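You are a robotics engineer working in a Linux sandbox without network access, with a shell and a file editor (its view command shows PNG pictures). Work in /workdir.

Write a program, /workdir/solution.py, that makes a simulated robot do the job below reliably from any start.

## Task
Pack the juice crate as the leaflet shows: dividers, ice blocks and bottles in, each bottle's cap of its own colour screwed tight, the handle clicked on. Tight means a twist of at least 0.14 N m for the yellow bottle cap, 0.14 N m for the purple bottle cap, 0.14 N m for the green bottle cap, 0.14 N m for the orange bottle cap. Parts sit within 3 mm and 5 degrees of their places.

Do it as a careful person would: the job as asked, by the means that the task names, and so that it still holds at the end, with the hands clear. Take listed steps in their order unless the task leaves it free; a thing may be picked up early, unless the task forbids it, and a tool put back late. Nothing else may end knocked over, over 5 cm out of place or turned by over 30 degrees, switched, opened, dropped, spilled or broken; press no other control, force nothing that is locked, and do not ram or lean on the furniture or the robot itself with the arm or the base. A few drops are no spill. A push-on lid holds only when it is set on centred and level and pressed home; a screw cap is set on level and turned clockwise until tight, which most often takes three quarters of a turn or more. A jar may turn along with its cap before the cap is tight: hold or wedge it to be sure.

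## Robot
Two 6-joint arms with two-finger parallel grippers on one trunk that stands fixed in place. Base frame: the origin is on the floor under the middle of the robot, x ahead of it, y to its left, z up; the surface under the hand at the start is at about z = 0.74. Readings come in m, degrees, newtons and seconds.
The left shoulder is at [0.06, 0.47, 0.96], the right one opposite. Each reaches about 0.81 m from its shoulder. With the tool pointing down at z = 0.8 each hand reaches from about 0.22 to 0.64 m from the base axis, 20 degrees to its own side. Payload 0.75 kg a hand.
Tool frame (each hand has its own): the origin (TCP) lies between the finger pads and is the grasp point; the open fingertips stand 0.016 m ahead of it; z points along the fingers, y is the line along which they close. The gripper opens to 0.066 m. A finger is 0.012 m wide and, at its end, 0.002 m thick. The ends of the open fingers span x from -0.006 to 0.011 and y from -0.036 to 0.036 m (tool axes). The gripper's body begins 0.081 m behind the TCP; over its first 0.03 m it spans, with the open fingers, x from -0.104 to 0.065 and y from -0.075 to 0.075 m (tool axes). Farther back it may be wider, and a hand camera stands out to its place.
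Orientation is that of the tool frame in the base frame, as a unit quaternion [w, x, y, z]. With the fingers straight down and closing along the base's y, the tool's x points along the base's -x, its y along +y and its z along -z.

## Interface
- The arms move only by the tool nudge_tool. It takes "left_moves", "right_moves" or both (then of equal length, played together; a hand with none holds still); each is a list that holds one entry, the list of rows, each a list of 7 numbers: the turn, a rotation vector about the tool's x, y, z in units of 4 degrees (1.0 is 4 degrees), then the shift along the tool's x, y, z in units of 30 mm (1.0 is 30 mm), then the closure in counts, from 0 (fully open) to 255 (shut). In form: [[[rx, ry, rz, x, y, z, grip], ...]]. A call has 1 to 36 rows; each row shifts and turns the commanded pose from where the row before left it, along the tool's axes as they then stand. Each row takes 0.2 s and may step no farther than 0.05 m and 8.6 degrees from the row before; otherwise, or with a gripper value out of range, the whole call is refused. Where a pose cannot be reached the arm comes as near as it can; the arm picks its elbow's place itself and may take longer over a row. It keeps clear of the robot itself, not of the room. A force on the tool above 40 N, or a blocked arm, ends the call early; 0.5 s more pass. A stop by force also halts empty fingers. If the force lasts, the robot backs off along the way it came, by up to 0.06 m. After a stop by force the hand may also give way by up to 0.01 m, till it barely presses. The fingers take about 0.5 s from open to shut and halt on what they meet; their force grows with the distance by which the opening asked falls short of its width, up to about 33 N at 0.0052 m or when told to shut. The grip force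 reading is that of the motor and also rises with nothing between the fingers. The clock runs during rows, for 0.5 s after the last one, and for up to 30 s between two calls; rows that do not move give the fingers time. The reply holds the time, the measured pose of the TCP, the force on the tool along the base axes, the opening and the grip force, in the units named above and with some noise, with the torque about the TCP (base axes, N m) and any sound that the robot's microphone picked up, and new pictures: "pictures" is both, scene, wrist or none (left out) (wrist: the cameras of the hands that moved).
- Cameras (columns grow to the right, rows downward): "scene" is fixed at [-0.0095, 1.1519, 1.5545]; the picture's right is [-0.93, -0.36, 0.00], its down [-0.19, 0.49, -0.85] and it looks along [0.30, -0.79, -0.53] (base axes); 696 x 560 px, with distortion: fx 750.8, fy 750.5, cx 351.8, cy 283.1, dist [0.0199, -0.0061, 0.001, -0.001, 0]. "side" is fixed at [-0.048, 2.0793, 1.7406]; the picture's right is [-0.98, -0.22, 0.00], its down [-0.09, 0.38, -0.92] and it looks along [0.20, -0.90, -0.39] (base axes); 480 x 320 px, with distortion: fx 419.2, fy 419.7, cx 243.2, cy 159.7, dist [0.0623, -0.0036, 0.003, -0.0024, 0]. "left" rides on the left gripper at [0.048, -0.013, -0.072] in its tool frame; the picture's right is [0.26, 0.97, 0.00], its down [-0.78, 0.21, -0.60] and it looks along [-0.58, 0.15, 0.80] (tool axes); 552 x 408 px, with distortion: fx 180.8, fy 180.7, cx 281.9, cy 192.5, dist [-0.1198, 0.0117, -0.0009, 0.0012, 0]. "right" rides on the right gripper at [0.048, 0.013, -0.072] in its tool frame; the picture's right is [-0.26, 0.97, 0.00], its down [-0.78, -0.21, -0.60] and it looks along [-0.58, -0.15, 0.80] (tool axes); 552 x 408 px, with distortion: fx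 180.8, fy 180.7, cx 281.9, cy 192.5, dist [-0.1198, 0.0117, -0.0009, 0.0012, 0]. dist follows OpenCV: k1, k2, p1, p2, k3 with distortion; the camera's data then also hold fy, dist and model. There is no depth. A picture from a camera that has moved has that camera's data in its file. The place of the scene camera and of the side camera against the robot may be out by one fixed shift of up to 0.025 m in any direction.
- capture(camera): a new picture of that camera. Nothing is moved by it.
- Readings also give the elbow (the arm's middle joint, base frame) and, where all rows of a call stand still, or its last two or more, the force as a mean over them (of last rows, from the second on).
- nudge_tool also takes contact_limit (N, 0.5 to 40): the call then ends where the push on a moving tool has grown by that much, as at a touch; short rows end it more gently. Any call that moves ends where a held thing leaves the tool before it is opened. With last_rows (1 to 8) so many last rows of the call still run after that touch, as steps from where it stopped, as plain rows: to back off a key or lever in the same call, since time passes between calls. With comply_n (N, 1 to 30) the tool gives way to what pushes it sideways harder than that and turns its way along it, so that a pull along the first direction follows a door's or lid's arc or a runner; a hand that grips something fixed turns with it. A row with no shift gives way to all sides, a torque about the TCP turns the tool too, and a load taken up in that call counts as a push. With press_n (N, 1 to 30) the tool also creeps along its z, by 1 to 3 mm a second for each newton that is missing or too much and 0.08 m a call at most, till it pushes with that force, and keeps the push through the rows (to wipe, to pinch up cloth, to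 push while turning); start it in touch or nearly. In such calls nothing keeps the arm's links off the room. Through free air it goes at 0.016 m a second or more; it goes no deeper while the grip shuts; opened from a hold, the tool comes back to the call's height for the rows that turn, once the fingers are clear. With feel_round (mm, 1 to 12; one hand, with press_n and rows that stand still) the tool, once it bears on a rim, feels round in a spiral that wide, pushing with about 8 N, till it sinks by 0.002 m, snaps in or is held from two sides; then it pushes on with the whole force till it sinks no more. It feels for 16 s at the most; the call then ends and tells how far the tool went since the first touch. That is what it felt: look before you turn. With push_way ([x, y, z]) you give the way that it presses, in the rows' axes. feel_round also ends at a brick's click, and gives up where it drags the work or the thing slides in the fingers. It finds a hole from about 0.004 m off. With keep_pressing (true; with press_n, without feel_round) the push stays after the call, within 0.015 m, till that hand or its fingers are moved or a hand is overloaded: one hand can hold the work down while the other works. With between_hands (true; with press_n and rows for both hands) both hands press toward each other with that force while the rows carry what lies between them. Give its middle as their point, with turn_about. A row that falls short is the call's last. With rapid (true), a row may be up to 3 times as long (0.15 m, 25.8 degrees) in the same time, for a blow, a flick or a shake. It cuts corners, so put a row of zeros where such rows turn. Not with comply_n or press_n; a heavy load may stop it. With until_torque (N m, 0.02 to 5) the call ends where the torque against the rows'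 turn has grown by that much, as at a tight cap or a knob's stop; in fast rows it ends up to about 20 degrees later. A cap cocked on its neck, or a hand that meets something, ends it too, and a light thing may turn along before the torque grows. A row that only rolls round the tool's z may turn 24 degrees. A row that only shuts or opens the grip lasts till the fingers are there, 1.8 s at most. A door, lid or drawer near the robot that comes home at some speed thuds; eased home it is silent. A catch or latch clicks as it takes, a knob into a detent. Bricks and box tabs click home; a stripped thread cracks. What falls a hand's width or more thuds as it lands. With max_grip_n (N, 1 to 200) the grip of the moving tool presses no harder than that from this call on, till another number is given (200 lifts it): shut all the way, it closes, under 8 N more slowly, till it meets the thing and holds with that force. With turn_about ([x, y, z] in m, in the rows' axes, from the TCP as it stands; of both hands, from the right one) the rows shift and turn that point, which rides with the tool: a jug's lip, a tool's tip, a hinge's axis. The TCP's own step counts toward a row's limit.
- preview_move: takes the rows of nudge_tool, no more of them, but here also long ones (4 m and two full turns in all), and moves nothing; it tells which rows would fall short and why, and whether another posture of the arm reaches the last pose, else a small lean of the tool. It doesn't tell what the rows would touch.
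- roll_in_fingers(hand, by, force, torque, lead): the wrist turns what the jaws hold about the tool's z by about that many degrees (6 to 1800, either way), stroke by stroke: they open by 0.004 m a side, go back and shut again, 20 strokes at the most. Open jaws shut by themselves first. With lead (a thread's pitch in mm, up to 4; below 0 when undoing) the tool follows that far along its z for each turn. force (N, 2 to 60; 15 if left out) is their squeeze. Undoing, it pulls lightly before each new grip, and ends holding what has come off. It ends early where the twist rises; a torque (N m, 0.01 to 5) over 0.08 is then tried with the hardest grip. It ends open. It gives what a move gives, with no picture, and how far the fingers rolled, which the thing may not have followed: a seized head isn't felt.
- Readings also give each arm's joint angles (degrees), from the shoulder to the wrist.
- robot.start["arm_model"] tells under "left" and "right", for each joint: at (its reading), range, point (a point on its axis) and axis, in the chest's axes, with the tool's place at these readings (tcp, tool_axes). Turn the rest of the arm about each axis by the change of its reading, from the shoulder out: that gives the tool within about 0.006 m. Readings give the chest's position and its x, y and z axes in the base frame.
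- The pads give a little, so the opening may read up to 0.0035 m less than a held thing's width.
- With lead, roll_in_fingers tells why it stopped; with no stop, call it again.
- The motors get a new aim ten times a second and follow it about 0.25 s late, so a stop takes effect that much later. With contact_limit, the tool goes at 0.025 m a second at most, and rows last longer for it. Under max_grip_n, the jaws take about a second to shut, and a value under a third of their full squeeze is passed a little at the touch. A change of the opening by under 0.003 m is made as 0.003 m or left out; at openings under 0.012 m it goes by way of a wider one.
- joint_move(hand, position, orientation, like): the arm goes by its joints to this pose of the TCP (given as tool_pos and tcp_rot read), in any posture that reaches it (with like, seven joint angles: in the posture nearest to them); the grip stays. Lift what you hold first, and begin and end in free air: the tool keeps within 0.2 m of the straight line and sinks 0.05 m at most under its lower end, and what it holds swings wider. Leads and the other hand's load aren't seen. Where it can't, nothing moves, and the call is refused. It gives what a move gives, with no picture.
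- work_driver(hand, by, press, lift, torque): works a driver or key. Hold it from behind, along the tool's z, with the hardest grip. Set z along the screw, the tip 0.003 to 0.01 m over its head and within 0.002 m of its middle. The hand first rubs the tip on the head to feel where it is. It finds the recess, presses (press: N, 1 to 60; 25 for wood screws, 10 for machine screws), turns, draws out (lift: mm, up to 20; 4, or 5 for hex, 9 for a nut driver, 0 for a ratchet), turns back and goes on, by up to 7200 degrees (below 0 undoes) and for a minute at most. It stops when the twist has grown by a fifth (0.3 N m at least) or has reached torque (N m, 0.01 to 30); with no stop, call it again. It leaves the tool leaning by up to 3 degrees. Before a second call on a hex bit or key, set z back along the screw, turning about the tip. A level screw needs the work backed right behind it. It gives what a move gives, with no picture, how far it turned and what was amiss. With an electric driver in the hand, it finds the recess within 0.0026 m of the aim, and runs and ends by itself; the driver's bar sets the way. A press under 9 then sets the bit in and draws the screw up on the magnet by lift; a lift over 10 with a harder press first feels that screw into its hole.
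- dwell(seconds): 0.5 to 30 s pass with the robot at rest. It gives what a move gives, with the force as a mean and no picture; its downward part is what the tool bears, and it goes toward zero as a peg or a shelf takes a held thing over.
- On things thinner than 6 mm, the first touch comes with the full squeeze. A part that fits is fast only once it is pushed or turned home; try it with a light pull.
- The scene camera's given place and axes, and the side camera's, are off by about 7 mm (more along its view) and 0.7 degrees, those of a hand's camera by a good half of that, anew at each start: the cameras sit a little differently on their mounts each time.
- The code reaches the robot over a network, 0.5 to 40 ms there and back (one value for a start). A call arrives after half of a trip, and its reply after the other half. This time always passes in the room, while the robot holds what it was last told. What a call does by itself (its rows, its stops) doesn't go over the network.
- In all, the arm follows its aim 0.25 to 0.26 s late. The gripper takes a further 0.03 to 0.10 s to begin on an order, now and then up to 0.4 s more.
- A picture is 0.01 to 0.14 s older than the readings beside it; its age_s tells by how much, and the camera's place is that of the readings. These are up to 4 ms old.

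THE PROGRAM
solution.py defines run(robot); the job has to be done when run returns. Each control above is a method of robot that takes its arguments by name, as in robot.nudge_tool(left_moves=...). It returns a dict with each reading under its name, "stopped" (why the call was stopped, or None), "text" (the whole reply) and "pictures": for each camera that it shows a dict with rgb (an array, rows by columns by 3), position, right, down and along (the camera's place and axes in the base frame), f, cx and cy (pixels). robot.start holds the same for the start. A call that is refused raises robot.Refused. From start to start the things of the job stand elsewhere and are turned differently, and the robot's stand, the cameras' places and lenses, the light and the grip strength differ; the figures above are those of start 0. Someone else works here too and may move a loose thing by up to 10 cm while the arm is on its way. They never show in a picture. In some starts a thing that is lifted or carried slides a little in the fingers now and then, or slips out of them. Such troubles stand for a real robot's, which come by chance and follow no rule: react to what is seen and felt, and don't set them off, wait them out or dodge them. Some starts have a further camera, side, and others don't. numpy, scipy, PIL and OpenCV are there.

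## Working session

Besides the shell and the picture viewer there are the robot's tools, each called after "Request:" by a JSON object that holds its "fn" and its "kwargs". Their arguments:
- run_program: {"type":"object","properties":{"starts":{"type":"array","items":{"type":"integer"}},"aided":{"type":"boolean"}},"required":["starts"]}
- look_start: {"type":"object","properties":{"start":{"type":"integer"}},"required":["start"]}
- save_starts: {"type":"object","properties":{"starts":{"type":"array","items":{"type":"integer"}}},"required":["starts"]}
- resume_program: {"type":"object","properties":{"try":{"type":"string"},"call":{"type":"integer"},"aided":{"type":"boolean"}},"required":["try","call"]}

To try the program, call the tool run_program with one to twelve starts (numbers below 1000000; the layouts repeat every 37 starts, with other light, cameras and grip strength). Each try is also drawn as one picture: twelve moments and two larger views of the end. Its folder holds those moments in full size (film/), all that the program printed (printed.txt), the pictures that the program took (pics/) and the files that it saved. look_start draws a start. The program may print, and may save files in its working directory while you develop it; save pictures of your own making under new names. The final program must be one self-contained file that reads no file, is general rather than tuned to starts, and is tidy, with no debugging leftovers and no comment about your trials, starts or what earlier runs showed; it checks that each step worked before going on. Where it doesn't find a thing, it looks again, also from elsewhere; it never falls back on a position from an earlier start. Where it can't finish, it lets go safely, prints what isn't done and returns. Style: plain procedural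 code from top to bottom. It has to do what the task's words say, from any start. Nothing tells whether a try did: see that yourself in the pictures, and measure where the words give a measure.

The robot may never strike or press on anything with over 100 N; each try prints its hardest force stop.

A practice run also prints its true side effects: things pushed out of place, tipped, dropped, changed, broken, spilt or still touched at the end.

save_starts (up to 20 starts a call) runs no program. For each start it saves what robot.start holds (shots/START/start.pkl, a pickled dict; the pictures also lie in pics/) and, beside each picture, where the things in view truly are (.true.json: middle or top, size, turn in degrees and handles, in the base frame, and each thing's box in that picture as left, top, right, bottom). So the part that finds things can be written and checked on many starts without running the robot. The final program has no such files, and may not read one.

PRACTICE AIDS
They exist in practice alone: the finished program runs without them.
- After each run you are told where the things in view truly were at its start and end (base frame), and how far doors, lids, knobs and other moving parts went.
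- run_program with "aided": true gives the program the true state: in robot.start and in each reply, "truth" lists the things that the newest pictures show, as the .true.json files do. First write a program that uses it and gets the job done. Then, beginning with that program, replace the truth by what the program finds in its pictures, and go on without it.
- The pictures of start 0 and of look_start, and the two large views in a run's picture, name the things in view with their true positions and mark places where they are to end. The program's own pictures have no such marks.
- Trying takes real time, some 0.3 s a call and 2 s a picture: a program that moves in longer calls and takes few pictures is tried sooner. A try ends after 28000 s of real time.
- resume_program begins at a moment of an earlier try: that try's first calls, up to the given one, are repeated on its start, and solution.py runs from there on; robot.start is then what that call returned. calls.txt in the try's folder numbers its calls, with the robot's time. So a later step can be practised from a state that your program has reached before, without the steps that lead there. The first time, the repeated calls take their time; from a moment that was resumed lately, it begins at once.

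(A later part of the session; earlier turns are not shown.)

```bash
cd /workdir/dev; cat src/25_things.py
```

```text
# ---------------------------------------------------------------- the parts and what is known of them

# For each kind: the turn after which it looks the same, its mass, and the upright blocks that the hands keep
# clear of (x, y, half length, half width, corner radius and top, in millimetres).
KINDS = dict(
    crate=dict(period=180, mass=0.45, blocks=[(0, -59.6, 93, 5, 0, 66), (0, 59.6, 93, 5, 0, 66),
                                              (-88, 0, 5, 64, 0, 66), (88, 0, 5, 64, 0, 66),
                                              (-104, 0, 11, 14, 0, 80), (104, 0, 11, 14, 0, 80)]),
    rack=dict(period=360, mass=0.15, blocks=[(0, 0, 50, 62, 0, 22)]),
    short=dict(period=180, mass=0.02, blocks=[(0, 0, 58, 2.5, 0, 58)]),
    long=dict(period=180, mass=0.03, blocks=[(0, 0, 86.5, 2.5, 0, 58)]),
    ice=dict(period=90, mass=0.18, blocks=[(0, 0, 23.5, 23.5, 10, 97), (0, 0, 8, 8, 8, 104)]),
    bottle=dict(period=90, mass=0.22, blocks=[(0, 0, 24, 24, 9, 98), (0, 0, 16, 16, 16, 122)]),
    cap=dict(period=10, mass=0.005, blocks=[(0, 0, 20, 20, 20, 16)]),
    handle=dict(period=180, mass=0.08, blocks=[(0, 0, 116, 11, 0, 128)]))
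JUICES = ('green', 'yellow', 'purple', 'orange')

NEW_PLACE = spread((0, 0, 8), (25, 25, 0))
LOOSE = spread((0, 0, 2), (3, 3, 0))
RESTING = spread((0, 0, 0.15), (0.15, 0.15, 0))
IN_RACK = spread((1.5, 0.2, 0.4), (1.5, 0.4, 0.2))


def add_part(name, kind, solids):
    start = len(WORLD['covariance'])
    WORLD['covariance'] = block_diag(WORLD['covariance'], np.zeros((6, 6)))
    THINGS[name] = dict(KINDS[kind], name=name, kind=kind, shape=shape(solids), columns=slice(start, start + 6),
                        slopes=np.eye(6), parent=None, local=None, pose=None, wander=RESTING, lost=False,
                        packed=False, support=0, expected=0)
    return THINGS[name]


def add_parts():
    add_part('crate', 'crate', crate_solids())
    rack = add_part('rack', 'rack', rack_solids())
    for name, kind, offset, solids in (
            ('first short divider', 'short', -0.042, divider_solids((-58, -3.1, 3.1, 58), (0, 29))),
            ('second short divider', 'short', 0, divider_solids((-58, -3.1, 3.1, 58), (0, 29))),
            ('long divider', 'long', 0.042, divider_solids((-86.6, -31.6, -25.4, 25.4, 31.6, 86.6), (29, 58)))):
        divider = add_part(name, kind, solids)
        divider.update(parent=rack, local=pose((0, offset, 0.006)), wander=IN_RACK / 25)
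        loosen(divider, IN_RACK)
    for name in ('first ice block', 'second ice block'):
        add_part(name, 'ice', ice_solids())
    for colour in JUICES:
        add_part(colour + ' bottle', 'bottle', bottle_solids(colour))
    add_part('handle', 'handle', handle_solids())
    for colour in JUICES:
        add_part(colour + ' cap', 'cap', [cylinder(19.6, (0, 15.7), colour, steps=8)])


def known():
    return [thing for thing in THINGS.values() if thing['pose'] is not None]


def lineage(node):
    """A thing or a hand, and all that it rides on."""
    return [node] + lineage(node['parent']) if node else []


def rides_on(thing, carrier):
    return any(node is carrier for node in lineage(thing))


def is_lost(thing):
    return thing['pose'] is None or any(node.get('lost') for node in lineage(thing))


def located(node):
    if 'joints' in node:
        return node['pose']
    base = located(node['parent']) if node['parent'] else np.eye(4)
    return None if base is None or node['local'] is None else base @ node['local']


def refresh():
    for hand in HANDS.values():
        hand['pose'] = true_tool(hand, hand['joints'])
    for thing in THINGS.values():
        thing['pose'] = located(thing)


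def loosen(thing, covariance):
    WORLD['covariance'][thing['columns'], thing['columns']] += covariance


def put(thing, where, parent, covariance, wander=RESTING):
    """Give a thing a new pose, on the table or riding on a parent."""
    thing.update(parent=parent, local=inverse(parent['pose']) @ where if parent else where, wander=wander, lost=False)
    WORLD['covariance'][thing['columns']] = 0
    WORLD['covariance'][:, thing['columns']] = 0
    loosen(thing, covariance)
    refresh()


# ---------------------------------------------------------------- measuring

def fit(view, things, scenery, nodes, prior):
    """Shift the nodes (hands and things), within their joint covariance, till the edges of the things match the
    picture. Gives the new covariance, and notes for each thing how much of its outline was found."""
    ends = np.cumsum([node['slopes'].shape[1] for node in nodes])
    columns = {id(node): slice(end - node['slopes'].shape[1], end) for node, end in zip(nodes, ends)}

    def rows_for(thing, points, slopes):
        rows = np.zeros((len(points), len(prior)))
        for sign, first in ((1, thing), (-1, view['hand'])):
            for node in lineage(first):
                if id(node) in columns:
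                    rotation, origin = node['pose'][:3, :3], node['pose'][:3, 3]
                    levers = np.c_[np.cross(points - origin, slopes) @ rotation, slopes @ rotation]
                    rows[:, columns[id(node)]] += sign * levers @ node['slopes']
        return rows

    shown = []
    for thing in things:
        thing.update(support=0, expected=0, sharpness=0, filled=0)
        edges = visible_edges(view, thing, scenery)
        if edges:
            points = apply(thing['pose'], thing['shape']['points'][edges['index']])
            rows = rows_for(thing, points, edges['across'] * view['f']
                            / np.linalg.norm(points - view['camera'][:3, 3], axis=1, keepdims=True))
            doubt = np.sqrt(np.mean(np.sum(rows @ prior * rows, 1)) + 1e-9)
            shown.append(dict(thing=thing, edges=edges, search=np.clip(3 * doubt, 3, 25)))
    moved, posterior, matches, rounds = np.zeros(len(prior)), prior, [], 2
    while shown and rounds:
        matches = [find_edges(view, item['thing'], item['edges'], item['search']) for item in shown]
        for scale in (0.6, 0.35, 0.25):
            system, pull = np.zeros_like(prior), np.zeros(len(prior))
            for match in matches:
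                errors, points, slopes = edge_errors(view, match)
                rows = rows_for(match['thing'], points, slopes)
                weights = match['weight'] / (1 + (errors / scale / match['search']) ** 2) ** 2 * 3 / match['search']
                system += rows.T @ (rows * weights[:, None])
                pull -= rows.T @ (errors * weights)
            posterior = np.linalg.solve(np.eye(len(prior)) + prior @ system, prior)
            step = posterior @ (system @ moved + pull) - moved
            moved += step
            for node in nodes:
                if 'joints' in node:
                    node['errors'] += step[columns[id(node)]]
                    node['pose'] = true_tool(node, node['joints'])
                elif node['local'] is not None:
                    node['local'] = node['local'] @ twisted(step[columns[id(node)]])
            for thing in things:
                thing['pose'] = located(thing)
            if view['hand']:
                view['camera'] = view['hand']['pose'] @ view['hand']['mount']
        rounds -= all(item['search'] == 3 for item in shown)
        for item in shown:
            if item['search'] > 3:
                item['edges'] = visible_edges(view, item['thing'], scenery) or item['edges']
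            item['search'] = max(3, item['search'] * 0.6)
    for match in matches:
        errors = np.where(match['weight'] > 0, np.abs(edge_errors(view, match)[0]), 9)
        shares = match['counts'] / max(match['counts'].sum(), 1e-6)
        match['thing'].update(expected=match['counts'].sum(), support=shares @ (errors < 1.2),
                              sharpness=shares @ ramp(errors, 1.2, 0), filled=shares @ match['filled'])
    view['matches'] = matches
    return (posterior + posterior.T) / 2


def stand_in(model, where):
    return dict(shape=model, local=where, pose=where, parent=None, slopes=np.eye(6))


def told_camera(picture):
    axes = Rotation.from_matrix(np.c_[picture['right'], picture['down'], picture['along']])
    return pose(picture['position'], axes.as_matrix())


def find_tint(picture):
    """The colour cast of a camera, from the grey of the table."""
    view = develop(picture, np.ones(3), told_camera(picture))
    plan = GRID[40:95, 70:250].reshape(-1, 2)
    pixels, shown = project(view, np.c_[plan, np.full(len(plan), TABLE)])
    colours = sample(cv2.blur(view['rgb'], (5, 5)), pixels[None, shown & (pixels[:, 1] < 130)])[0] + 1
    shares = colours / colours.mean(1, keepdims=True)
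    tint = np.median(shares, 0)
    for share in (70, 50, 40):
        distances = np.linalg.norm(shares - tint, axis=1)
        tint = np.median(shares[distances <= np.percentile(distances, share)], 0)
    return tint


def find_mount(hand, reply):
    """Where a camera really sits on its hand, from the outline of the fingers, and how well that outline fits."""
    picture = reply['pictures'][hand['name']]
    told = inverse(read_tool(hand, reply)) @ told_camera(picture)
    view = develop(picture, hand['tint'], told)
    fingers = stand_in(shape(finger_solids(hand['width']), 0.0012), np.eye(4))
    edges = visible_edges(view, fingers, [fingers])
    points, across = fingers['shape']['points'][edges['index']], edges['across'] * 0.0012
    shifts = np.stack(np.meshgrid(*[np.arange(-10, 10.1, 2) * 1e-3] * 3), -1).reshape(-1, 1, 3)
    light = np.log(cv2.GaussianBlur(view['hsv'][2], (0, 0), 1.5) + 20)
    sides = []
    for side in (-across, across):
        pixels, inside = project(view, (points + side + shifts).reshape(-1, 3))
        sides.append(np.where(inside.reshape(len(shifts), -1), sample(light, pixels.reshape(len(shifts), -1, 2)), np.nan))
    best = np.nan_to_num(np.clip(sides[1] - sides[0], -0.5, 0.5)).mean(1).argmax()
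    fingers = stand_in(fingers['shape'], pose(shifts[best, 0]))
    for _ in range(2):
        fit(view, [fingers], [fingers], [fingers], respread(spread(0.8, 1.5), inverse(told)))
    return inverse(fingers['pose']) @ told, fingers['support']


def view_of(hand, reply):
    view = develop(reply['pictures'][hand['name']], hand['tint'], hand['pose'] @ hand['mount'])
    view['free'] = ~silhouette(view, [stand_in(shape(finger_solids(hand['width'])), hand['pose'])], 3)
    view['free'][312:] = False
    view.update(hand=hand, joints=hand['joints'])
    return view


def measure(view):
    """Bring the hand and all known things into line with a picture."""
    view['hand']['slopes'] = error_slopes(view['hand'])
    for thing in known():
        loosen(thing, thing['wander'])
    things = [thing for thing in known() if not is_lost(thing)]
    WORLD['covariance'] = fit(view, things, things, [*HANDS.values(), *THINGS.values()], WORLD['covariance'])
    refresh()


def seen(thing):
    """Whether the last picture showed a thing where it is thought to be."""
    return thing['expected'] > 6 and thing['support'] > 0.5


def missed(thing):
    """Whether the last picture should have shown a thing, and did not."""
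    return thing['expected'] > 12 and thing['support'] < 0.3 and thing['filled'] < 0.45


# ---------------------------------------------------------------- finding things

CELL = 0.005
GRID = np.stack(np.meshgrid(np.arange(0.12, 0.82, CELL), np.arange(-0.8, 0.75, CELL), indexing='ij'), -1)


def assembly(thing):
    """The shape of a thing with all that rides on it."""
    solids = []
    for part in THINGS.values():
        if rides_on(part, thing):
            frame = np.eye(4)
            for node in lineage(part)[:-len(lineage(thing))]:
                frame = node['local'] @ frame
            solids += [placed(solid, frame) for solid in part['shape']['solids']]
    return shape(solids)


def colour_plan(views, frees, colour, height):
    """A plan of the table at a height: above zero where the pictures show the colour, below where they do not."""
    points = np.c_[GRID.reshape(-1, 2), np.full(GRID.size // 2, TABLE + height)]
    total, count = np.zeros((2, *GRID.shape[:2]), np.float32)
    for view, free in zip(views, frees):
        pixels, shown = in_sight(view, points, free)
        shown = (shown & (np.linalg.norm(points - view['camera'][:3, 3], axis=1) < 0.6)).reshape(total.shape)
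        total += (sample(colour_map(view, colour), pixels.reshape(GRID.shape)) - 0.3) * shown
        count += shown
    return cv2.GaussianBlur(total / np.maximum(count, 1), (0, 0), 0.6)


def likely_places(model, period, views, others, near):
    """The few poses on the table at which the colours of a model agree best with the pictures."""
    frees = [view['free'] & ~silhouette(view, others, 2) for view in views]
    fine = np.arange(-0.1375, 0.138, CELL / 2)
    section = np.stack(np.meshgrid(fine, fine, indexing='ij'), -1)
    yaws = np.arange(-period / 2, period / 2, 10) + (0 if near is None else yaw_of(near))
    scores, total = np.zeros((len(yaws), *GRID.shape[:2]), np.float32), 0
    for height in np.array([0.12, 0.42, 0.68, 0.92]) * model['points'][:, 2].max():
        for colour in sorted({solid['colour'] for solid in model['solids']} & set(COLOURS)):
            inside = np.zeros(section.shape[:2], np.uint8)
            for solid in model['solids']:
                if solid['colour'] == colour:
                    sides = section @ solid['normals'][:, :2].T + height * solid['normals'][:, 2]
                    inside[np.all(sides < solid['offsets'], -1)] = 1
            if not inside.any():
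                continue
            hull = cv2.fillConvexPoly(0 * inside, cv2.convexHull(cv2.findNonZero(inside)), 1)
            around = cv2.dilate(hull, np.ones((15, 15))) - cv2.dilate(hull, np.ones((5, 5)))
            stencil = (inside / inside.sum() - 0.5 * around / around.sum()).astype(np.float32)
            plan = colour_plan(views, frees, colour, height)
            for i, yaw in enumerate(yaws):
                middle = (len(fine) - 1) / 2
                turned = cv2.warpAffine(stencil, cv2.getRotationMatrix2D((middle, middle), float(yaw), 1), stencil.shape)
                scores[i] += cv2.filter2D(plan, -1, 4 * cv2.blur(turned, (2, 2))[1::2, 1::2])
            total += 1
    best, places = scores.max(0) / total, []
    if near is not None:
        best[np.linalg.norm(GRID - near[:2, 3], axis=-1) > 0.2] = 0
    while best.max() > 0.17 and len(places) < 4:
        cell = np.unravel_index(best.argmax(), best.shape)
        places.append(standing(*GRID[cell], yaws[scores[(slice(None), *cell)].argmax()]))
        best[np.linalg.norm(GRID - GRID[cell], axis=-1) < 0.03] = 0
    return places


def recheck_yaw(thing, view):
    """A thing with round corners may fit fairly well at a wrong yaw: try others, and keep the best."""
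    others = [other for other in known() if other is not thing and not is_lost(other)]
    trials = [stand_in(thing['shape'], thing['pose'] @ standing(0, 0, yaw, 0)) for yaw in (0, -18, 18, -36, 36)]
    for trial in trials:
        fit(dict(view, hand=None), [trial], others + [trial], [trial], spread((0.3, 0.3, 8), (2, 2, 0.5)))
    best = max(trials, key=lambda trial: trial['sharpness'])
    if apart(best['pose'], thing['pose'])[1] > 3:
        put(thing, upright(best['pose']), None, LOOSE)
        measure(view)


def detect(thing, views, needed=1, near=None):
    """The pose of a thing on the table that so many of the pictures bear out, or None."""
    model = assembly(thing)
    others = [other for other in known() if not rides_on(other, thing) and not is_lost(other)]
    best, best_worth = None, 0
    for place in likely_places(model, thing['period'], views, others, near):
        trials = []
        for view in sorted(views, key=lambda view: np.linalg.norm(view['camera'][:3, 3] - place[:3, 3])):
            pixels, shown = in_sight(view, apply(place, model['points']))
            if shown.mean() > 0.6 and len(trials) < 2 * needed:
                trial = stand_in(model, place)
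                fit(dict(view, hand=None), [trial], others + [trial], [trial], spread((2, 2, 6), (8, 8, 6)))
                if trial['expected'] > 6:
                    trials.append(trial)
        good = [trial for trial in trials if trial['support'] > 0.55 and tilt_of(trial['pose']) < 12
                and abs(trial['pose'][2, 3] - TABLE) < 0.03]
        if len(good) >= needed and 2 * len(good) >= len(trials):
            worth = np.mean([trial['support'] for trial in trials]) + 0.05 * len(good)
            if worth > best_worth:
                best, best_worth = upright(good[0]['pose']), worth
    return best
```

```bash
cd /workdir/dev; cat src/30_arms.py src/40_survey.py
```

```text
# ---------------------------------------------------------------- the arms

LINKS = (((0, 0, 0), UP), ((0, 0, 0), ACROSS), ((0.06, 0, 0.3), ACROSS),
         ((0, 0, 0.3), UP), ((0, 0, 0), ACROSS), ((0, 0, 0), UP))
HAND_LENGTH = 0.1997
OPENING = 0.066
LOWEST, HIGHEST = np.array([[-150, -95, 30, -130, 8, -170], [150, 69.5, 165, 130, 120, 170]])
SAG = np.array([0, -0.9, -0.5, 0, -0.3, 0])               # how far each joint's aim lies from where it rests
PLAY = np.array([0.18, 0.7, 0.5, 0.12, 0.24, 0.3])        # how far friction holds it back, either way
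LINK_MASSES = ((0.8, 1, (0.02, 0, 0.2)), (0.7, 2, (0, 0, 0.15)), (0.9, 5, (-0.01, 0, 0.1)))

# An arm's errors: joint offsets, give under its own weight and under a load, the places of its shoulder and its
# tool, and a passing rest that holds only near the present posture.
PASSING = spread(0.15, 0.6)
ARM_SPREAD = block_diag(np.diag(np.square([1, 1.2, 1.2, 2.5, 2.5, 2.5, 0.1, 0.15, 0.4, 0.4, 0.15, 0.2, 0.6, 0.6])),
                        spread(0.4, 3), spread((0.3, 0.3, 1), 1), PASSING)


def joint_frames(hand, joints):
    """The frames of the six joints and of the tool."""
    frames = [pose(hand['shoulder'])]
    for (offset, axis), angle in zip(LINKS, joints):
        frames.append(frames[-1] @ pose(offset, turn(axis, angle)))
    return frames[1:] + [frames[-1] @ pose((0, 0, HAND_LENGTH))]


def arm_joints(hand, tools):
    """The joint angles for tool poses, elbow up. Out of reach, the elbow comes out straight."""
    x, y, z = np.moveaxis(tools[..., :3, 3] - HAND_LENGTH * tools[..., :3, 2] - hand['shoulder'], -1, 0)
    upper, fore, kink = np.hypot(0.06, 0.3), 0.3, np.arctan2(0.06, 0.3)
    swing = np.arctan2(y, x)
    bend = np.arccos(np.clip((x * x + y * y + z * z - upper ** 2 - fore ** 2) / (2 * upper * fore), -1, 1))
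    pitch = np.arctan2(np.hypot(x, y), z) - np.arctan2(fore * np.sin(bend), upper + fore * np.cos(bend)) + bend
    along = np.stack([np.cos(swing) * np.sin(pitch), np.sin(swing) * np.sin(pitch), np.cos(pitch)], -1)
    aside = np.stack([-np.sin(swing), np.cos(swing), 0 * swing], -1)
    wrist = np.stack([np.cross(aside, along), aside, along], -2) @ tools[..., :3, :3]
    return np.degrees(np.stack([swing, pitch - bend - kink, bend + kink,
                                np.arctan2(wrist[..., 1, 2], wrist[..., 0, 2]),
                                np.arccos(np.clip(wrist[..., 2, 2], -1, 1)),
                                np.arctan2(wrist[..., 2, 1], -wrist[..., 2, 0])], -1))


def effort(hand, tools):
    """How awkward tool poses are for an arm: infinite where it cannot take them."""
    joints = arm_joints(hand, tools)
    cost = (3 * ramp(joints[..., 2], 70, 30) ** 2 + 2 * ramp(joints[..., 4], 35, 10) ** 2
            + 2 * ramp(joints[..., 2], 135, 165) ** 2 + 2 * ramp(np.abs(joints[..., 5]), 110, 170) ** 2
            + 2 * ramp(joints[..., 1], 62, 70) ** 2 + (joints[..., 3] / 100) ** 2)
    return np.where(np.all((joints > LOWEST) & (joints < HIGHEST), -1), cost, np.inf)


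def weight_torques(frames, masses):
    """The torques that masses (kg, joint, place on its link) put on the four joints that bear them."""
    torques = np.zeros(6)
    for mass, link, place in masses:
        for joint in range(1, min(link, 4) + 1):
            arm = apply(frames[link], place) - frames[joint][:3, 3]
            axis = frames[joint][:3, :3] @ LINKS[joint][1]
            torques[joint] += 9.81 * mass * (arm[0] * axis[1] - arm[1] * axis[0])
    return torques[1:5]


def true_tools(hand, joints, error_sets):
    """Where the tool really is at these joint readings, for each set of errors."""
    frames = joint_frames(hand, joints)
    own = weight_torques(frames, LINK_MASSES)
    load = weight_torques(frames, [(hand['load'], 6, (0, 0, 0))])
    shoulder, tools = pose(hand['shoulder']), []
    for errors in error_sets:
        angles = joints + errors[:6]
        angles[1:5] += errors[6:10] * own + errors[10:14] * load
        tools.append(shoulder @ twisted(errors[14:20]) @ inverse(shoulder) @ joint_frames(hand, angles)[-1]
                     @ twisted(errors[20:26] + errors[26:]))
    return tools


def true_tool(hand, joints):
    return true_tools(hand, joints, [hand['errors']])[0]


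def error_slopes(hand):
    """How the true tool pose changes with each of the arm's errors."""
    tools = true_tools(hand, hand['joints'], hand['errors'] + 1e-5 * np.eye(len(hand['errors'])))
    changes = inverse(hand['pose']) @ np.array(tools)
    return np.c_[rotvec(changes[:, :3, :3]), changes[:, :3, 3]].T / 1e-5


def read_tool(hand, reply):
    w, x, y, z = reply[hand['name'] + '_tcp_rot']
    return pose(reply[hand['name'] + '_tool_pos'], Rotation.from_quat([x, y, z, w]).as_matrix())


def drift(hand, before):
    """Forget an arm's passing error by as much as it has moved."""
    stays = np.exp(-np.linalg.norm(hand['joints'] - before) / 40)
    passing = slice(hand['columns'].stop - 6, hand['columns'].stop)
    hand['errors'][-6:] *= stays
    WORLD['covariance'][passing] *= stays
    WORLD['covariance'][:, passing] *= stays
    WORLD['covariance'][passing, passing] += (1 - stays ** 2) * PASSING
    refresh()


def take_in(reply):
    """Note the readings of a reply."""
    for hand in HANDS.values():
        before, hand['joints'] = hand['joints'], arm_joints(hand, read_tool(hand, reply))
        hand.update(width=reply[hand['name'] + '_width'], force=np.array(reply[hand['name'] + '_force']))
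        drift(hand, before)
    return reply


def nudge(hand, steps, picture=False, **options):
    """Play steps, which are twists in the tool's frame, with the grip as it is asked for."""
    closure = float(np.clip(255 * (1 - hand['opening'] / OPENING), 0, 255))
    rows = []
    for step in steps:
        count = 1 + int(max(np.linalg.norm(step[3:]) / 0.048, np.degrees(np.linalg.norm(step[:3])) / 8.4))
        for part in range(count):
            shift = twisted(step * part / count)[:3, :3].T @ step[3:]
            rows.append([*(np.degrees(step[:3]) / 4 / count).tolist(), *(shift / 0.03 / count).tolist(), closure])
    while True:
        now, rows = rows[:36], rows[36:]
        shots = dict(pictures='wrist') if picture and not rows else {}
        reply = take_in(WORLD['robot'].nudge_tool(**{hand['name'] + '_moves': [now]}, **shots, **options))
        if reply['stopped'] or not rows:
            return reply


def rest(rows):
    return [np.zeros(6)] * rows


def follow(hand, tools, picture=False, pause=0, touching=False, **options):
    """Take the tool through true poses. Each joint's aim leads it by its friction, so that it keeps to the way.
    While the tool is touching something, what it falls short by is a push, which the next call takes back."""
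    goals = arm_joints(hand, np.array(tools))
    last = goals[-1].copy()
    for _ in range(3):
        last += wrap(goals[-1] - arm_joints(hand, true_tool(hand, last)))
    first = wrap(hand['joints'] - arm_joints(hand, hand['pose']))
    goals += first + np.linspace(0, 1, len(goals) + 1)[1:, None] * (last - goals[-1] - first)
    joints, lead, steps = hand['joints'], hand['lead'], []
    aim = joint_frames(hand, joints + SAG + lead)[-1]
    for goal in goals:
        lead = np.clip(lead + 4 * (goal - joints), -PLAY, PLAY)
        joints, before, aim = goal, aim, joint_frames(hand, goal + SAG + lead)[-1]
        steps.append(twist_of(inverse(before) @ aim))
    reply = nudge(hand, steps + rest(pause), picture, **options)
    lead = 0 * lead if reply['stopped'] else lead + joints - hand['joints']
    hand['lead'] = lead if touching else np.clip(lead, -PLAY, PLAY)
    return reply


def line(start, end, stride=0.03, spins=0):
    """Poses along a straight line. They turn about the vertical the short way, or with whole spins more."""
    change = end[:3, :3] @ start[:3, :3].T
    yaw = np.degrees(np.arctan2(change[1, 0] - change[0, 1], change[0, 0] + change[1, 1]))
    lean = np.degrees(rotvec(turn(UP, -yaw) @ change))
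    yaw += 360 * spins
    way = end[:3, 3] - start[:3, 3]
    count = 1 + int(max(np.linalg.norm(way) / stride, np.hypot(yaw, np.linalg.norm(lean)) / 7))
    return [pose(start[:3, 3] + share * way, turn(UP, share * yaw) @ turn(lean, share) @ start[:3, :3])
            for share in np.arange(1, count + 1) / count]


def settle(hand, goal, tolerance=0.001, tries=4):
    """Trim the tool onto a pose that it is close to."""
    for _ in range(tries):
        distance, angle = apart(hand['pose'], goal)
        if distance < tolerance and angle < tolerance * 500:
            break
        follow(hand, line(hand['pose'], goal, 0.01), pause=1)


def roll(hand, **options):
    reply = take_in(WORLD['robot'].roll_in_fingers(hand=hand['name'], force=20, **options))
    hand['lead'] = np.zeros(6)
    return reply


def set_grip(hand, opening, picture=False):
    hand['opening'] = opening
    return nudge(hand, rest(2), picture)


# ---------------------------------------------------------------- the survey

# Places of the left hand (x, y, z, heading, tilt) that show its half of the table; the right hand mirrors them.
LOOKOUTS = ((0.36, 0.14, 1.02, -25, 20), (0.46, 0.2, 1.0, -10, 30), (0.4, 0.25, 1.02, -95, 5),
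            (0.44, 0.36, 1.02, -5, 20), (0.42, 0.32, 1.02, 80, 10), (0.3, 0.42, 1.03, -15, 8))


def lookout(hand, x, y, z, heading, tilt):
    return pose((x, hand['side'] * y, z), pointing(hand['side'] * heading, tilt))


def set_up(robot):
    start = robot.start
    HANDS.clear()
    THINGS.clear()
    WORLD.update(robot=robot, covariance=block_diag(ARM_SPREAD, ARM_SPREAD))
    for i, (name, side) in enumerate((('left', 1), ('right', -1))):
        size = len(ARM_SPREAD)
        hand = HANDS[name] = dict(
            name=name, side=side, shoulder=np.add(start['chest position'], start['arm_model'][name]['point'][1]),
            errors=np.zeros(size), slopes=np.zeros((6, size)), columns=slice(i * size, (i + 1) * size),
            lead=np.zeros(6), load=0, opening=OPENING, parent=None, held=None)
        hand['joints'] = arm_joints(hand, read_tool(hand, start))
    add_parts()
    take_in(start)


def calibrate_camera(hand, replies):
    hand['tint'] = np.median([find_tint(reply['pictures'][hand['name']]) for reply in replies], 0)
    mounts = sorted((find_mount(hand, reply) for reply in replies), key=lambda found: -found[1])
    best = mounts[0][0]
    hand['mount'] = best @ twisted(np.median([twist_of(inverse(best) @ mount) for mount, _ in mounts[:3]], 0))


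def find_edge(views):
    """The x of the table's front edge: the innermost long, straight change of shade before the parts."""
    xs, ys = np.arange(0.12, 0.36, 0.002), np.arange(-0.45, 0.45, 0.005)
    plan = np.stack(np.meshgrid(xs, ys, [TABLE], indexing='ij'), -1)[:, :, 0]
    steps = []
    for view in views:
        pixels, shown = in_sight(view, plan.reshape(-1, 3))
        shade = np.log(sample(view['hsv'][2], pixels.reshape(*plan.shape[:2], 2)) + 10)
        shade[~shown.reshape(shade.shape)] = np.nan
        steps.append(np.minimum(np.abs(shade[4:] - shade[:-4]), 0.25))
    steps = np.concatenate(steps, 1)
    strength = np.nansum(steps, 1) / (np.isfinite(steps).sum(1) + 20)
    xs = xs[2:-2]
    strength[xs > min(thing['pose'][0, 3] for thing in known()) - 0.015] = 0
    peaks = (strength > 0.6 * strength.max()) & (strength >= np.roll(strength, 1)) & (strength >= np.roll(strength, -1))
    return xs[peaks].max()


def find_depth():
    """For each y, an x up to which the table is known to be free of the leaflet."""
    depth = np.full(GRID.shape[1], 0.61)
    for thing in known():
        points = apply(thing['pose'], outline(thing))
        near = np.abs(GRID[0, :, 1, None] - points[:, 1]) < 0.1
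        depth = np.maximum(depth, (near * (points[:, 0] + 0.015 - 0.45 * (points[:, 2] - TABLE))).max(1))
    return depth


def loose_parts():
    return [thing for thing in THINGS.values() if thing['parent'] is None]


def survey():
    """Look over the table with both hands, calibrate them, and find all the parts."""
    views, votes = [], dict.fromkeys(THINGS, 0)
    for hand in HANDS.values():
        replies = [follow(hand, line(hand['pose'], lookout(hand, *place)), True, 1) for place in LOOKOUTS]
        calibrate_camera(hand, [WORLD['robot'].start] + replies[:3])
        for reply in replies:
            hand['joints'], last = arm_joints(hand, read_tool(hand, reply)), hand['joints']
            drift(hand, last)
            view = view_of(hand, reply)
            views.append(view)
            measure(view)
            fresh = False
            for thing in loose_parts():
                if thing['pose'] is None and thing['kind'] != 'cap':
                    place = detect(thing, [view])
                    if place is not None:
                        put(thing, place, None, NEW_PLACE)
                        fresh = True
            if fresh:
                measure(view)
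            for thing in known():
                votes[thing['name']] += int(seen(thing)) - int(missed(thing))
    for view in views:
        view['camera'] = true_tool(view['hand'], view['joints']) @ view['hand']['mount']
    doubtful = [thing for thing in loose_parts() if votes[thing['name']] < 2]
    for thing in doubtful:
        thing['local'] = None
    refresh()
    for thing in doubtful:
        place = detect(thing, views, 2)
        if place is not None:
            put(thing, place, None, LOOSE)
    WORLD.update(edge=find_edge(views), depth=find_depth())
    WORLD['kept free'] = [dict(THINGS['rack'])]
```

```bash
cd /workdir/dev; cat src/50_plan.py src/60_moves.py
```

```text
# ---------------------------------------------------------------- keeping clear

def lattice(xs, ys, zs):
    return np.stack(np.meshgrid(xs, ys, zs), -1).reshape(-1, 3) * 1e-3


HAND_BODY = np.vstack([lattice((-34, 0, 34), np.linspace(-78, 78, 9), [-67]),
                       lattice((48, 68), (-30, 0, 30), (-63, -95)),
                       lattice((-55, -82, -110), (-34, 0, 34), (-85, -150)),
                       lattice((-42, 42), (-42, 42), (-160, -240))])


def hand_points(opening):
    """Points all over a hand, in the tool's frame."""
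    points = [HAND_BODY]
    for z in (16, 8, 0, -10, -22, -36, -52):
        back, front, inner, outer = [np.interp(z, (-36, 16), ends)
                                     for ends in ((-21, -1.5), (18, 8), (5, 0), (25, 2))]
        ys = opening * 500 + np.array([inner, outer])
        points.append(lattice((back, (back + front) / 2, front), np.r_[-ys, ys], [z]))
    return np.vstack(points)


def outline(thing):
    """Some hundred points on a thing, in its own frame."""
    points = thing['shape']['points']
    return points[np.unique(np.round(points / 0.012), axis=0, return_index=True)[1]]


def carried(poses, points):
    """Points as they lie at each of many poses."""
    return points @ np.swapaxes(poses[..., :3, :3], -1, -2) + poses[..., None, :3, 3]


def gap_to(thing, points):
    """How far each set of points stays from a thing."""
    frame, blocks = upright(thing['pose'], thing['pose'][2, 3]), np.array(thing['blocks']) * 1e-3
    if tilt_of(thing['pose']) > 20:
        body = apply(inverse(frame) @ thing['pose'], thing['shape']['points'])
        blocks = [(*(body.max(0) + body.min(0))[:2] / 2, *np.ptp(body, axis=0)[:2] / 2, 0, body[:, 2].max())]
    local, gap = apply(inverse(frame), points), np.inf
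    for x, y, half_length, half_width, radius, top in blocks:
        along = np.abs(local[..., 0] - x) - half_length + radius
        across = np.abs(local[..., 1] - y) - half_width + radius
        aside = np.hypot(np.maximum(along, 0), np.maximum(across, 0)) + np.minimum(np.maximum(along, across), 0)
        gap = np.minimum(gap, np.maximum(aside - radius, local[..., 2] - top))
    return gap.min(-1)


def leaflet_gap(points):
    """How far each set of points stays from the space behind the parts, where the leaflet may lean."""
    depth = np.interp(points[..., 1], GRID[0, :, 1], WORLD['depth'])
    return (depth + 0.45 * (points[..., 2] - TABLE) - points[..., 0]).min(-1)


def obstacles(without=None):
    """The things that stand about, but for one and all that rides on it."""
    return [thing for thing in known() if 'joints' not in lineage(thing)[-1] and not rides_on(thing, without)]


def zone(where):
    """A patch of the table that a hand will need."""
    return dict(kind='zone', pose=standing(*where[:2, 3], 0), blocks=[(0, 0, 85, 85, 85, 100)])


def can_set_aside(thing):
    return thing['parent'] is None and thing['kind'] not in ('crate', 'rack')


def top_of(thing):
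    return apply(thing['pose'], thing['shape']['points'])[:, 2].max()


def crowding(points, things, subject):
    """The cost of having sets of points among things, and for each set the things that would have to go first."""
    cost = 4 * ramp(leaflet_gap(points), 0.0, -0.02) + np.where(leaflet_gap(points) < -0.035, np.inf, 0)
    blockers = [[] for _ in points]
    for thing in things:
        gap = gap_to(thing, points)
        if can_set_aside(thing) and thing is not subject:
            cost += 1.5 * ramp(gap, 0.02, 0.005) + 4 * (gap < 0.005)
            for i in np.flatnonzero(gap < 0.005):
                blockers[i].append(thing)
        else:
            cost += (thing is not subject) * ramp(gap, 0.008, 0.001) + np.where(gap < 0.001, np.inf, 0)
    return cost, blockers


def within_reach(hand, tools):
    """Tool poses, drawn in toward the shoulder as far as the arm needs."""
    tools = np.array(tools)
    wrists = tools[:, :3, 3] - HAND_LENGTH * tools[:, :3, 2] - hand['shoulder']
    allowed = np.sqrt(np.maximum(0.596 ** 2 - wrists[:, 2] ** 2, 0.01))
    excess = np.maximum(np.linalg.norm(wrists[:, :2], axis=1) - allowed, 0)
    tools[:, :2, 3] -= unit(wrists[:, :2]) * excess[:, None]
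    return tools


def route(hand, goal):
    """The lowest way to a tool pose that keeps the hand, and what it holds, well clear."""
    start, held = hand['pose'], hand['held']
    points = hand_points(max(hand['width'], hand['opening']))
    if held:
        points = np.vstack([points, apply(held['local'], outline(held))])
    now = np.clip(arm_joints(hand, start), LOWEST, HIGHEST)
    best, best_cost = None, np.inf
    for level in min(start[2, 3], goal[2, 3]) + np.arange(0, 0.25, 0.02):
        first, second = (raised(end, max(level - end[2, 3], 0)) for end in (start, goal))
        for spins in (0, -1, 1):
            tools = line(start, first, 0.02) + line(first, second, 0.03, spins) + line(second, goal, 0.02)
            tools = within_reach(hand, tools)
            joints = np.vstack([now, arm_joints(hand, tools)])
            if np.any((joints < LOWEST - 6) | (joints > HIGHEST + 6)) or np.abs(np.diff(joints, axis=0)).max() > 50:
                continue
            swept = carried(tools, points)
            gaps = np.min([gap_to(thing, swept) for thing in obstacles()] + [swept[..., 2].min(1) - TABLE + 0.01], 0)
            cost = (0.05 * len(tools) + np.sum(ramp(gaps, 0.028, 0) ** 2) + 30 * np.sum(ramp(gaps, 0.006, -0.01))
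                    + np.sum(ramp(leaflet_gap(swept), 0.01, -0.03)))
            if cost < best_cost:
                best, best_cost = tools, cost
    if best is None:
        raise Trouble('the %s arm finds no way' % hand['name'])
    return list(best)


# ---------------------------------------------------------------- choosing how to take a thing

PAD = np.array([0.003, 0, 0.0095])
HOVER = 0.045
ALL_ROUND, LENGTHWISE, CROSSWISE = range(0, 360, 15), (0, 180), (90, 270)

# For each kind: where the pads may take it (mm), the headings of the tool, the width there (mm), and a cost.
HOLDS = dict(
    crate=[((x, y, 54), LENGTHWISE, 10, abs(x) / 60) for x in (-62, -45, -12, 0, 12, 45, 62) for y in (-59.6, 59.6)]
    + [((x, y, 54), CROSSWISE, 10, 1.5) for x in (-88.2, 88.2) for y in (-34, 34)]
    + [((x, 0, 57), LENGTHWISE, 27.6, 1.5) for x in (-108, 108)],
    short=[((x, 0, 49), LENGTHWISE, 5.1, abs(x) / 20) for x in (-26, -12, 12, 26)],
    long=[((x, 0, 49), LENGTHWISE, 5.1, abs(x) / 20) for x in (-10, 0, 10)],
    ice=[((0, 0, 80), LENGTHWISE + CROSSWISE, 47, 0)],
    bottle=[((0, 0, 114), ALL_ROUND, 32, 0)],
    cap=[((0, 0, 10.5), ALL_ROUND, 39.2, 0)],
    handle=[((x, 0, 117), LENGTHWISE, 20.4, abs(x) / 10) for x in (-15, 0, 15)])


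def holds_of(thing):
    """The ways to take a thing: the tool's pose in the thing's frame, the width between the pads, and a cost."""
    return [dict(tool=pose(np.array(point) * 1e-3, pointing(heading, tilt)) @ pose(-PAD), width=width * 1e-3,
                 cost=cost + (tilt / 30) ** 2)
            for point, headings, width, cost in HOLDS[thing['kind']]
            for heading in headings for tilt in (0, 10, 20, 30, 38, 45, 51)]


def hand_cost(tools, holds, room, subject, things):
    """The cost of a hand at each of these holds, with its fingers open by room a side, and what is in its way."""
    points = np.array([apply(tool, hand_points(min(hold['width'] + 2 * room, OPENING)))
                       for tool, hold in zip(tools, holds)])
    cost, blockers = crowding(points, things, subject)
    return cost + np.where(points[..., 2].min(1) < TABLE + 0.0015, np.inf, 0), blockers


def headroom(thing, target):
    """How far over its target a thing clears all that stands near."""
    body = apply(target, outline(thing)) * (1, 1, 0)
    tops = [top_of(other) for other in obstacles(thing) if gap_to(other, body) < 0.03]
    return max(max(tops, default=0) + 0.015 - target[2, 3], 0.03)


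def best_plan(thing, targets, costs=None, start=None):
    """The best hand, hold and target for bringing a thing to one of the targets, or None."""
    holds = holds_of(thing)
    tools = np.array([hold['tool'] for hold in holds])
    subject = dict(thing, pose=thing['pose'] if start is None else start)
    others = obstacles(thing) if start is None else []
    picks = subject['pose'] @ tools
    taking, in_way = hand_cost(picks, holds, 0.008, subject, others + [subject])
    taking += [hold['cost'] for hold in holds]
    best = dict(cost=np.inf)
    for target, extra in zip(targets, np.zeros(len(targets)) if costs is None else costs):
        places, rise = target @ tools, headroom(thing, target)
        for hand in HANDS.values():
            cost = (taking + extra + effort(hand, picks) + effort(hand, places)
                    + (effort(hand, raised(picks, HOVER)) + effort(hand, raised(places, rise))) / 4)
            chosen = np.flatnonzero(cost < best['cost'])
            if len(chosen):
                leaving, beside = hand_cost(places[chosen], [holds[i] for i in chosen], 0.004, None, obstacles(thing))
                i = np.argmin(cost[chosen] + leaving)
                if cost[chosen[i]] + leaving[i] < best['cost']:
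                    best = dict(cost=cost[chosen[i]] + leaving[i], hand=hand, hold=holds[chosen[i]], target=target,
                                blockers=in_way[chosen[i]] + beside[i])
    return best if 'hand' in best else None


def free_spots(thing, avoid):
    """Poses on the table where a thing stands free and within easy reach, with their costs."""
    plan = GRID[::3, ::3].reshape(-1, 2)
    plan = plan[(plan[:, 0] > WORLD['edge'] + 0.03) & (plan[:, 0] < 0.58) & (np.abs(plan[:, 1]) < 0.56)]
    shoulders = np.array([hand['shoulder'][:2] for hand in HANDS.values()])
    distances = np.linalg.norm(plan[:, None] - shoulders, axis=2)
    body = np.unique(np.round(outline(thing) * (100, 100, 0)) / 100, axis=0)
    spots, costs = [], []
    for yaw in yaw_of(thing['pose']) + np.arange(0, thing['period'], 30):
        points = apply(standing(0, 0, yaw), body) + np.c_[plan, np.zeros(len(plan))][:, None]
        gap = np.min([gap_to(other, points) - 0.04 * (other['kind'] == 'crate') for other in obstacles(thing) + avoid], 0)
        common = (3 * ramp(gap, 0.07, 0.02) + np.where(gap < 0.015, np.inf, 0)
                  + 3 * np.linalg.norm(plan - thing['pose'][:2, 3], axis=1)
                  + np.where(points[..., 0].min(1) < WORLD['edge'] + 0.02, np.inf, 0)
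                  + np.where(leaflet_gap(points) < 0.02, np.inf, 0))
        for distance in distances.T:
            cost = common + 3 * ramp(distance, 0.45, 0.6) + 3 * ramp(distance, 0.3, 0.2)
            for _ in range(3):
                i = cost.argmin()
                if np.isfinite(cost[i]):
                    spots.append(standing(*plan[i], yaw))
                    costs.append(cost[i])
                cost[np.linalg.norm(plan - plan[i], axis=1) < 0.07] = np.inf
    return spots, costs


def slide_path(start, end):
    """Poses of a thing that slides over the table. It is well under way before it turns."""
    yaw = wrap(yaw_of(end) - yaw_of(start))
    shares = np.linspace(0, 1, 3 + int(max(apart(start, end)[0] / 0.015, abs(yaw) / 4)))
    return np.array([standing(*(start + share * (end - start))[:2, 3], yaw_of(start) + yaw * ramp(share, 0.2, 1))
                     for share in shares])


def best_slide(thing, part, targets, costs):
    """The best hand, hold on a part of it, and target for sliding a thing over the table, or None."""
    holds = holds_of(part)
    tools = inverse(thing['pose']) @ part['pose'] @ np.array([hold['tool'] for hold in holds])
    own = [other for other in known() if rides_on(other, thing) and other is not part]
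    taking, in_way = hand_cost(thing['pose'] @ tools, holds, 0.008, part, obstacles(thing) + own + [part])
    taking += [hold['cost'] for hold in holds]
    body, best = outline(thing), dict(cost=np.inf)
    for i in np.argsort(costs):
        if costs[i] >= best['cost']:
            break
        path = slide_path(thing['pose'], targets[i])
        swept = carried(path[1:], body).reshape(1, -1, 3)
        sweeping, touched = crowding(swept, obstacles(thing), None)
        for hand in HANDS.values():
            cost = (costs[i] + sweeping + taking + effort(hand, path[:, None] @ tools).max(0)
                    + effort(hand, raised(path[[0, -1], None] @ tools, HOVER)).sum(0) / 4)
            for k in np.argsort(cost)[:6]:
                if cost[k] < best['cost']:
                    points = carried(path @ tools[k], hand_points(holds[k]['width'] + 0.008))
                    passing, beside = crowding(points.reshape(1, -1, 3), obstacles(thing), None)
                    if cost[k] + passing[0] < best['cost']:
                        best = dict(cost=cost[k] + passing[0], hand=hand, hold=holds[k], target=targets[i],
                                    blockers=in_way[k] + touched[0] + beside[0])
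    return best if 'hand' in best else None


# ---------------------------------------------------------------- looking while at work

def observe(hand, reply=None, subject=None):
    """Take in a picture, and look in it for whatever is no longer where it was. The subject is measured afresh."""
    reply = reply or nudge(hand, rest(1), True)
    subject = subject and lineage(subject)[-1]
    if subject:
        loosen(subject, LOOSE)
    view = view_of(hand, reply)
    covariance, errors = WORLD['covariance'].copy(), [other['errors'].copy() for other in HANDS.values()]
    places = [thing['local'] for thing in THINGS.values()]
    measure(view)
    gone = [thing for thing in loose_parts() if not is_lost(thing)
            and (missed(thing) or thing is subject and thing['expected'] > 12 and not seen(thing))]
    if gone:
        note('gone', [(thing['name'], '%.2f %.2f %.0f' % (thing['support'], thing['filled'], thing['expected'])) for thing in gone])
        WORLD['covariance'] = covariance
        for other, earlier in zip(HANDS.values(), errors):
            other['errors'] = earlier
        for thing, place in zip(THINGS.values(), places):
            thing.update(local=place, lost=thing['lost'] or any(thing is other for other in gone))
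        refresh()
        view = view_of(hand, reply)
        measure(view)
    for thing in loose_parts():
        place = detect(thing, [view], 1, thing['pose']) if is_lost(thing) else None
        if place is not None:
            note('found', thing['name'], place[:2, 3] * 1e3, 'was', thing['pose'] is not None and thing['pose'][:2, 3] * 1e3)
            put(thing, place, None, NEW_PLACE)
            measure(view)
    return view


def search(thing):
    """Look for a lost thing, first from near where it was."""
    places = [(hand, lookout(hand, *place)) for hand in HANDS.values() if not hand['held'] for place in LOOKOUTS]
    if thing['pose'] is not None:
        places.sort(key=lambda place: np.linalg.norm(apply(place[1], (-0.05, 0, 0.25)) - thing['pose'][:3, 3]))
    views = []
    for hand, tool in places:
        if not is_lost(thing):
            return
        clear_the_way(hand)
        views.append(observe(hand, travel(hand, tool, True)))
    place = detect(thing, views)
    if place is not None:
        put(thing, place, None, NEW_PLACE)
    if is_lost(thing):
        raise Trouble('the %s is nowhere to be seen' % thing['name'])


# ---------------------------------------------------------------- taking and leaving things

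IN_HAND = spread((0.6, 2, 0.8), (1.5, 0.3, 1.5))


def move(hand, tools, picture=False, **options):
    """Follow poses, and notice if what the hand holds slips out."""
    reply = follow(hand, tools, picture, 1, **options)
    check_hold(hand)
    return reply


def check_hold(hand):
    thing = hand['held']
    if thing and hand['width'] < hand['held_width'] - max(0.003, hand['held_width'] / 5):
        put(thing, upright(thing['pose']), None, NEW_PLACE)
        thing['lost'] = True
        hand.update(held=None, load=0)
        raise Trouble('the %s has slipped out' % thing['name'])


def travel(hand, goal, picture=False):
    reply = move(hand, route(hand, goal), picture)
    if reply['stopped']:
        note(reply['stopped'])
        raise Trouble('the %s arm was stopped on its way' % hand['name'])
    return reply


def rise(hand, height, picture=False):
    return move(hand, within_reach(hand, line(hand['pose'], raised(hand['pose'], height), 0.012)), picture)


def clear_the_way(hand):
    """Take the other hand to its own side."""
    for other in HANDS.values():
        home = lookout(other, *LOOKOUTS[-1])
        if other is not hand and apart(other['pose'], home)[0] > 0.05:
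            travel(other, home)


def reach_for(hand, thing, hold):
    """Bring the open fingers round a thing, once two pictures agree on where it is."""
    clear_the_way(hand)
    hand['opening'] = min(hold['width'] + 0.018, OPENING)
    planned, root = thing['pose'], lineage(thing)[-1]
    view = observe(hand, travel(hand, raised(planned @ hold['tool'], HOVER), True), thing)
    if thing['period'] == 90 and not is_lost(thing):
        recheck_yaw(thing, view)
    for _ in range(3):
        before = thing['pose']
        distance, angle = apart(planned, before)
        note('reach', thing['name'], hand['name'], 'support', thing['support'], thing['expected'], 'off', distance * 1e3, angle)
        if is_lost(thing) or distance > 0.02 or angle > 12 and thing['kind'] != 'cap':
            raise Trouble('the %s is not where it was' % thing['name'])
        height = top_of(thing) + 0.01 - (before @ hold['tool'])[2, 3] + 0.016
        above = raised(before @ hold['tool'], min(height, HOVER))
        observe(hand, move(hand, line(hand['pose'], above, 0.01), True), thing)
        if seen(thing) and apart(before, thing['pose'])[0] < 0.003:
            break
    else:
        root['lost'] = True
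        raise Trouble('the %s cannot be made out' % thing['name'])
    goal = thing['pose'] @ hold['tool']
    settle(hand, pose((*goal[:2, 3], hand['pose'][2, 3]), goal[:3, :3]), 0.003, 2)
    reply = move(hand, line(hand['pose'], goal, 0.008), contact_limit=20)
    note('down', twist_of(inverse(goal) @ hand['pose'])[3:] * 1e3, reply['stopped'])
    if reply['stopped']:
        raise Trouble('the fingers have met something beside the %s' % thing['name'])
    settle(hand, goal, 0.0015, 2)


def grip(hand, thing, hold):
    """Shut the fingers on a thing, and give the thing's pose as the pads have squared it."""
    set_grip(hand, 0)
    note('grip', hand['width'] * 1e3, twist_of(inverse(thing['pose'] @ hold['tool']) @ hand['pose'])[3:] * 1e3)
    if not -0.0045 < hand['width'] - hold['width'] < 0.003 or hand['width'] < 0.0015:
        set_grip(hand, min(hold['width'] + 0.018, OPENING))
        raise Trouble('the fingers have missed the %s' % thing['name'])
    hand['held_width'] = hand['width']
    off = twist_of(inverse(thing['pose'] @ hold['tool']) @ hand['pose']) * (0, 1, 0, 1, 0, 1)
    return hand['pose'] @ inverse(hold['tool'] @ twisted(off))


def take(hand, thing, hold):
    """Pick a thing up and see how it sits in the fingers."""
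    reach_for(hand, thing, hold)
    where = grip(hand, thing, hold)
    frame = inverse(hand['pose'] @ pose(PAD)) @ where
    covariance = respread(IN_HAND, frame) + spread((0, 0, 3 * (thing['kind'] == 'bottle')), 0)
    put(thing, where, hand, covariance, covariance / 4)
    hand.update(held=thing, load=thing['mass'])
    before = thing['local']
    observe(hand, rise(hand, 0.03, True))
    change = twist_of(thing['local'] @ inverse(before))
    note('lifted', thing['support'], thing['expected'], np.degrees(change[:3]), twist_of(inverse(before) @ thing['local'])[3:] * 1e3)


def tool_for(thing, where):
    """The tool pose that has a held thing at a pose."""
    return where @ inverse(thing['local'])


def let_go(hand, where, parent, covariance, wander=RESTING):
    """Open the fingers, leave the held thing at a pose, draw back and look."""
    thing = hand['held']
    hand.update(held=None, load=0)
    set_grip(hand, min(hand['held_width'] + 0.009, OPENING))
    put(thing, where, parent, covariance, wander)
    return observe(hand, rise(hand, HOVER, True))


def put_down(hand, target):
    thing = hand['held']
    observe(hand, travel(hand, raised(tool_for(thing, target), 0.025), True))
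    move(hand, line(hand['pose'], raised(tool_for(thing, target), -0.002), 0.005), contact_limit=12)
    note('put down', thing['name'], (thing['pose'][:3, 3] - target[:3, 3]) * 1e3, tilt_of(thing['pose']))
    let_go(hand, upright(thing['pose']), None, LOOSE)


def set_aside(thing, avoid=(), depth=0):
    """Bring a thing to a free spot that is within easy reach."""
    for _ in range(4):
        if is_lost(thing):
            search(thing)
        plan = best_plan(thing, *free_spots(thing, [*avoid, *WORLD['kept free']]))
        if plan is None or depth > 2:
            break
        note('aside', thing['name'], plan['hand']['name'], plan['cost'], plan['target'][:2, 3], [b['name'] for b in plan['blockers']])
        if not plan['blockers']:
            take(plan['hand'], thing, plan['hold'])
            return put_down(plan['hand'], plan['target'])
        set_aside(plan['blockers'][0], [*avoid, zone(thing['pose']), zone(plan['target'])], depth + 1)
    raise Trouble('there is no way to set the %s aside' % thing['name'])


def slide(thing, part, targets, costs):
    """Draw a thing over the table, by a part of it, to the best of the targets."""
    for _ in range(8):
        plan = best_slide(thing, part, targets, costs)
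        if plan is None:
            break
        hand, target = plan['hand'], plan['target']
        note('slide', thing['name'], hand['name'], plan['cost'], target[:2, 3], yaw_of(thing['pose']), yaw_of(target), [b['name'] for b in plan['blockers']])
        if plan['blockers']:
            targets, costs = [target], [0]
            path = slide_path(thing['pose'], target)[::-2]
            tool = inverse(thing['pose']) @ part['pose'] @ plan['hold']['tool']
            set_aside(plan['blockers'][0], [dict(thing, pose=step) for step in path] + [zone(step @ tool) for step in path])
            continue
        reach_for(hand, part, plan['hold'])
        tool = inverse(grip(hand, part, plan['hold']) @ inverse(part['pose']) @ thing['pose']) @ hand['pose']
        move(hand, list(raised(slide_path(thing['pose'], target)[1:] @ tool, 0.001)))
        put(thing, upright(hand['pose'] @ inverse(tool)), None, LOOSE * 4)
        set_grip(hand, plan['hold']['width'] + 0.012)
        observe(hand, rise(hand, HOVER, True))
        return note('slid', (thing['pose'][:2, 3] - target[:2, 3]) * 1e3, wrap(yaw_of(thing['pose']) - yaw_of(target)), thing['support'])
    raise Trouble('there is no way to move the %s' % thing['name'])
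```

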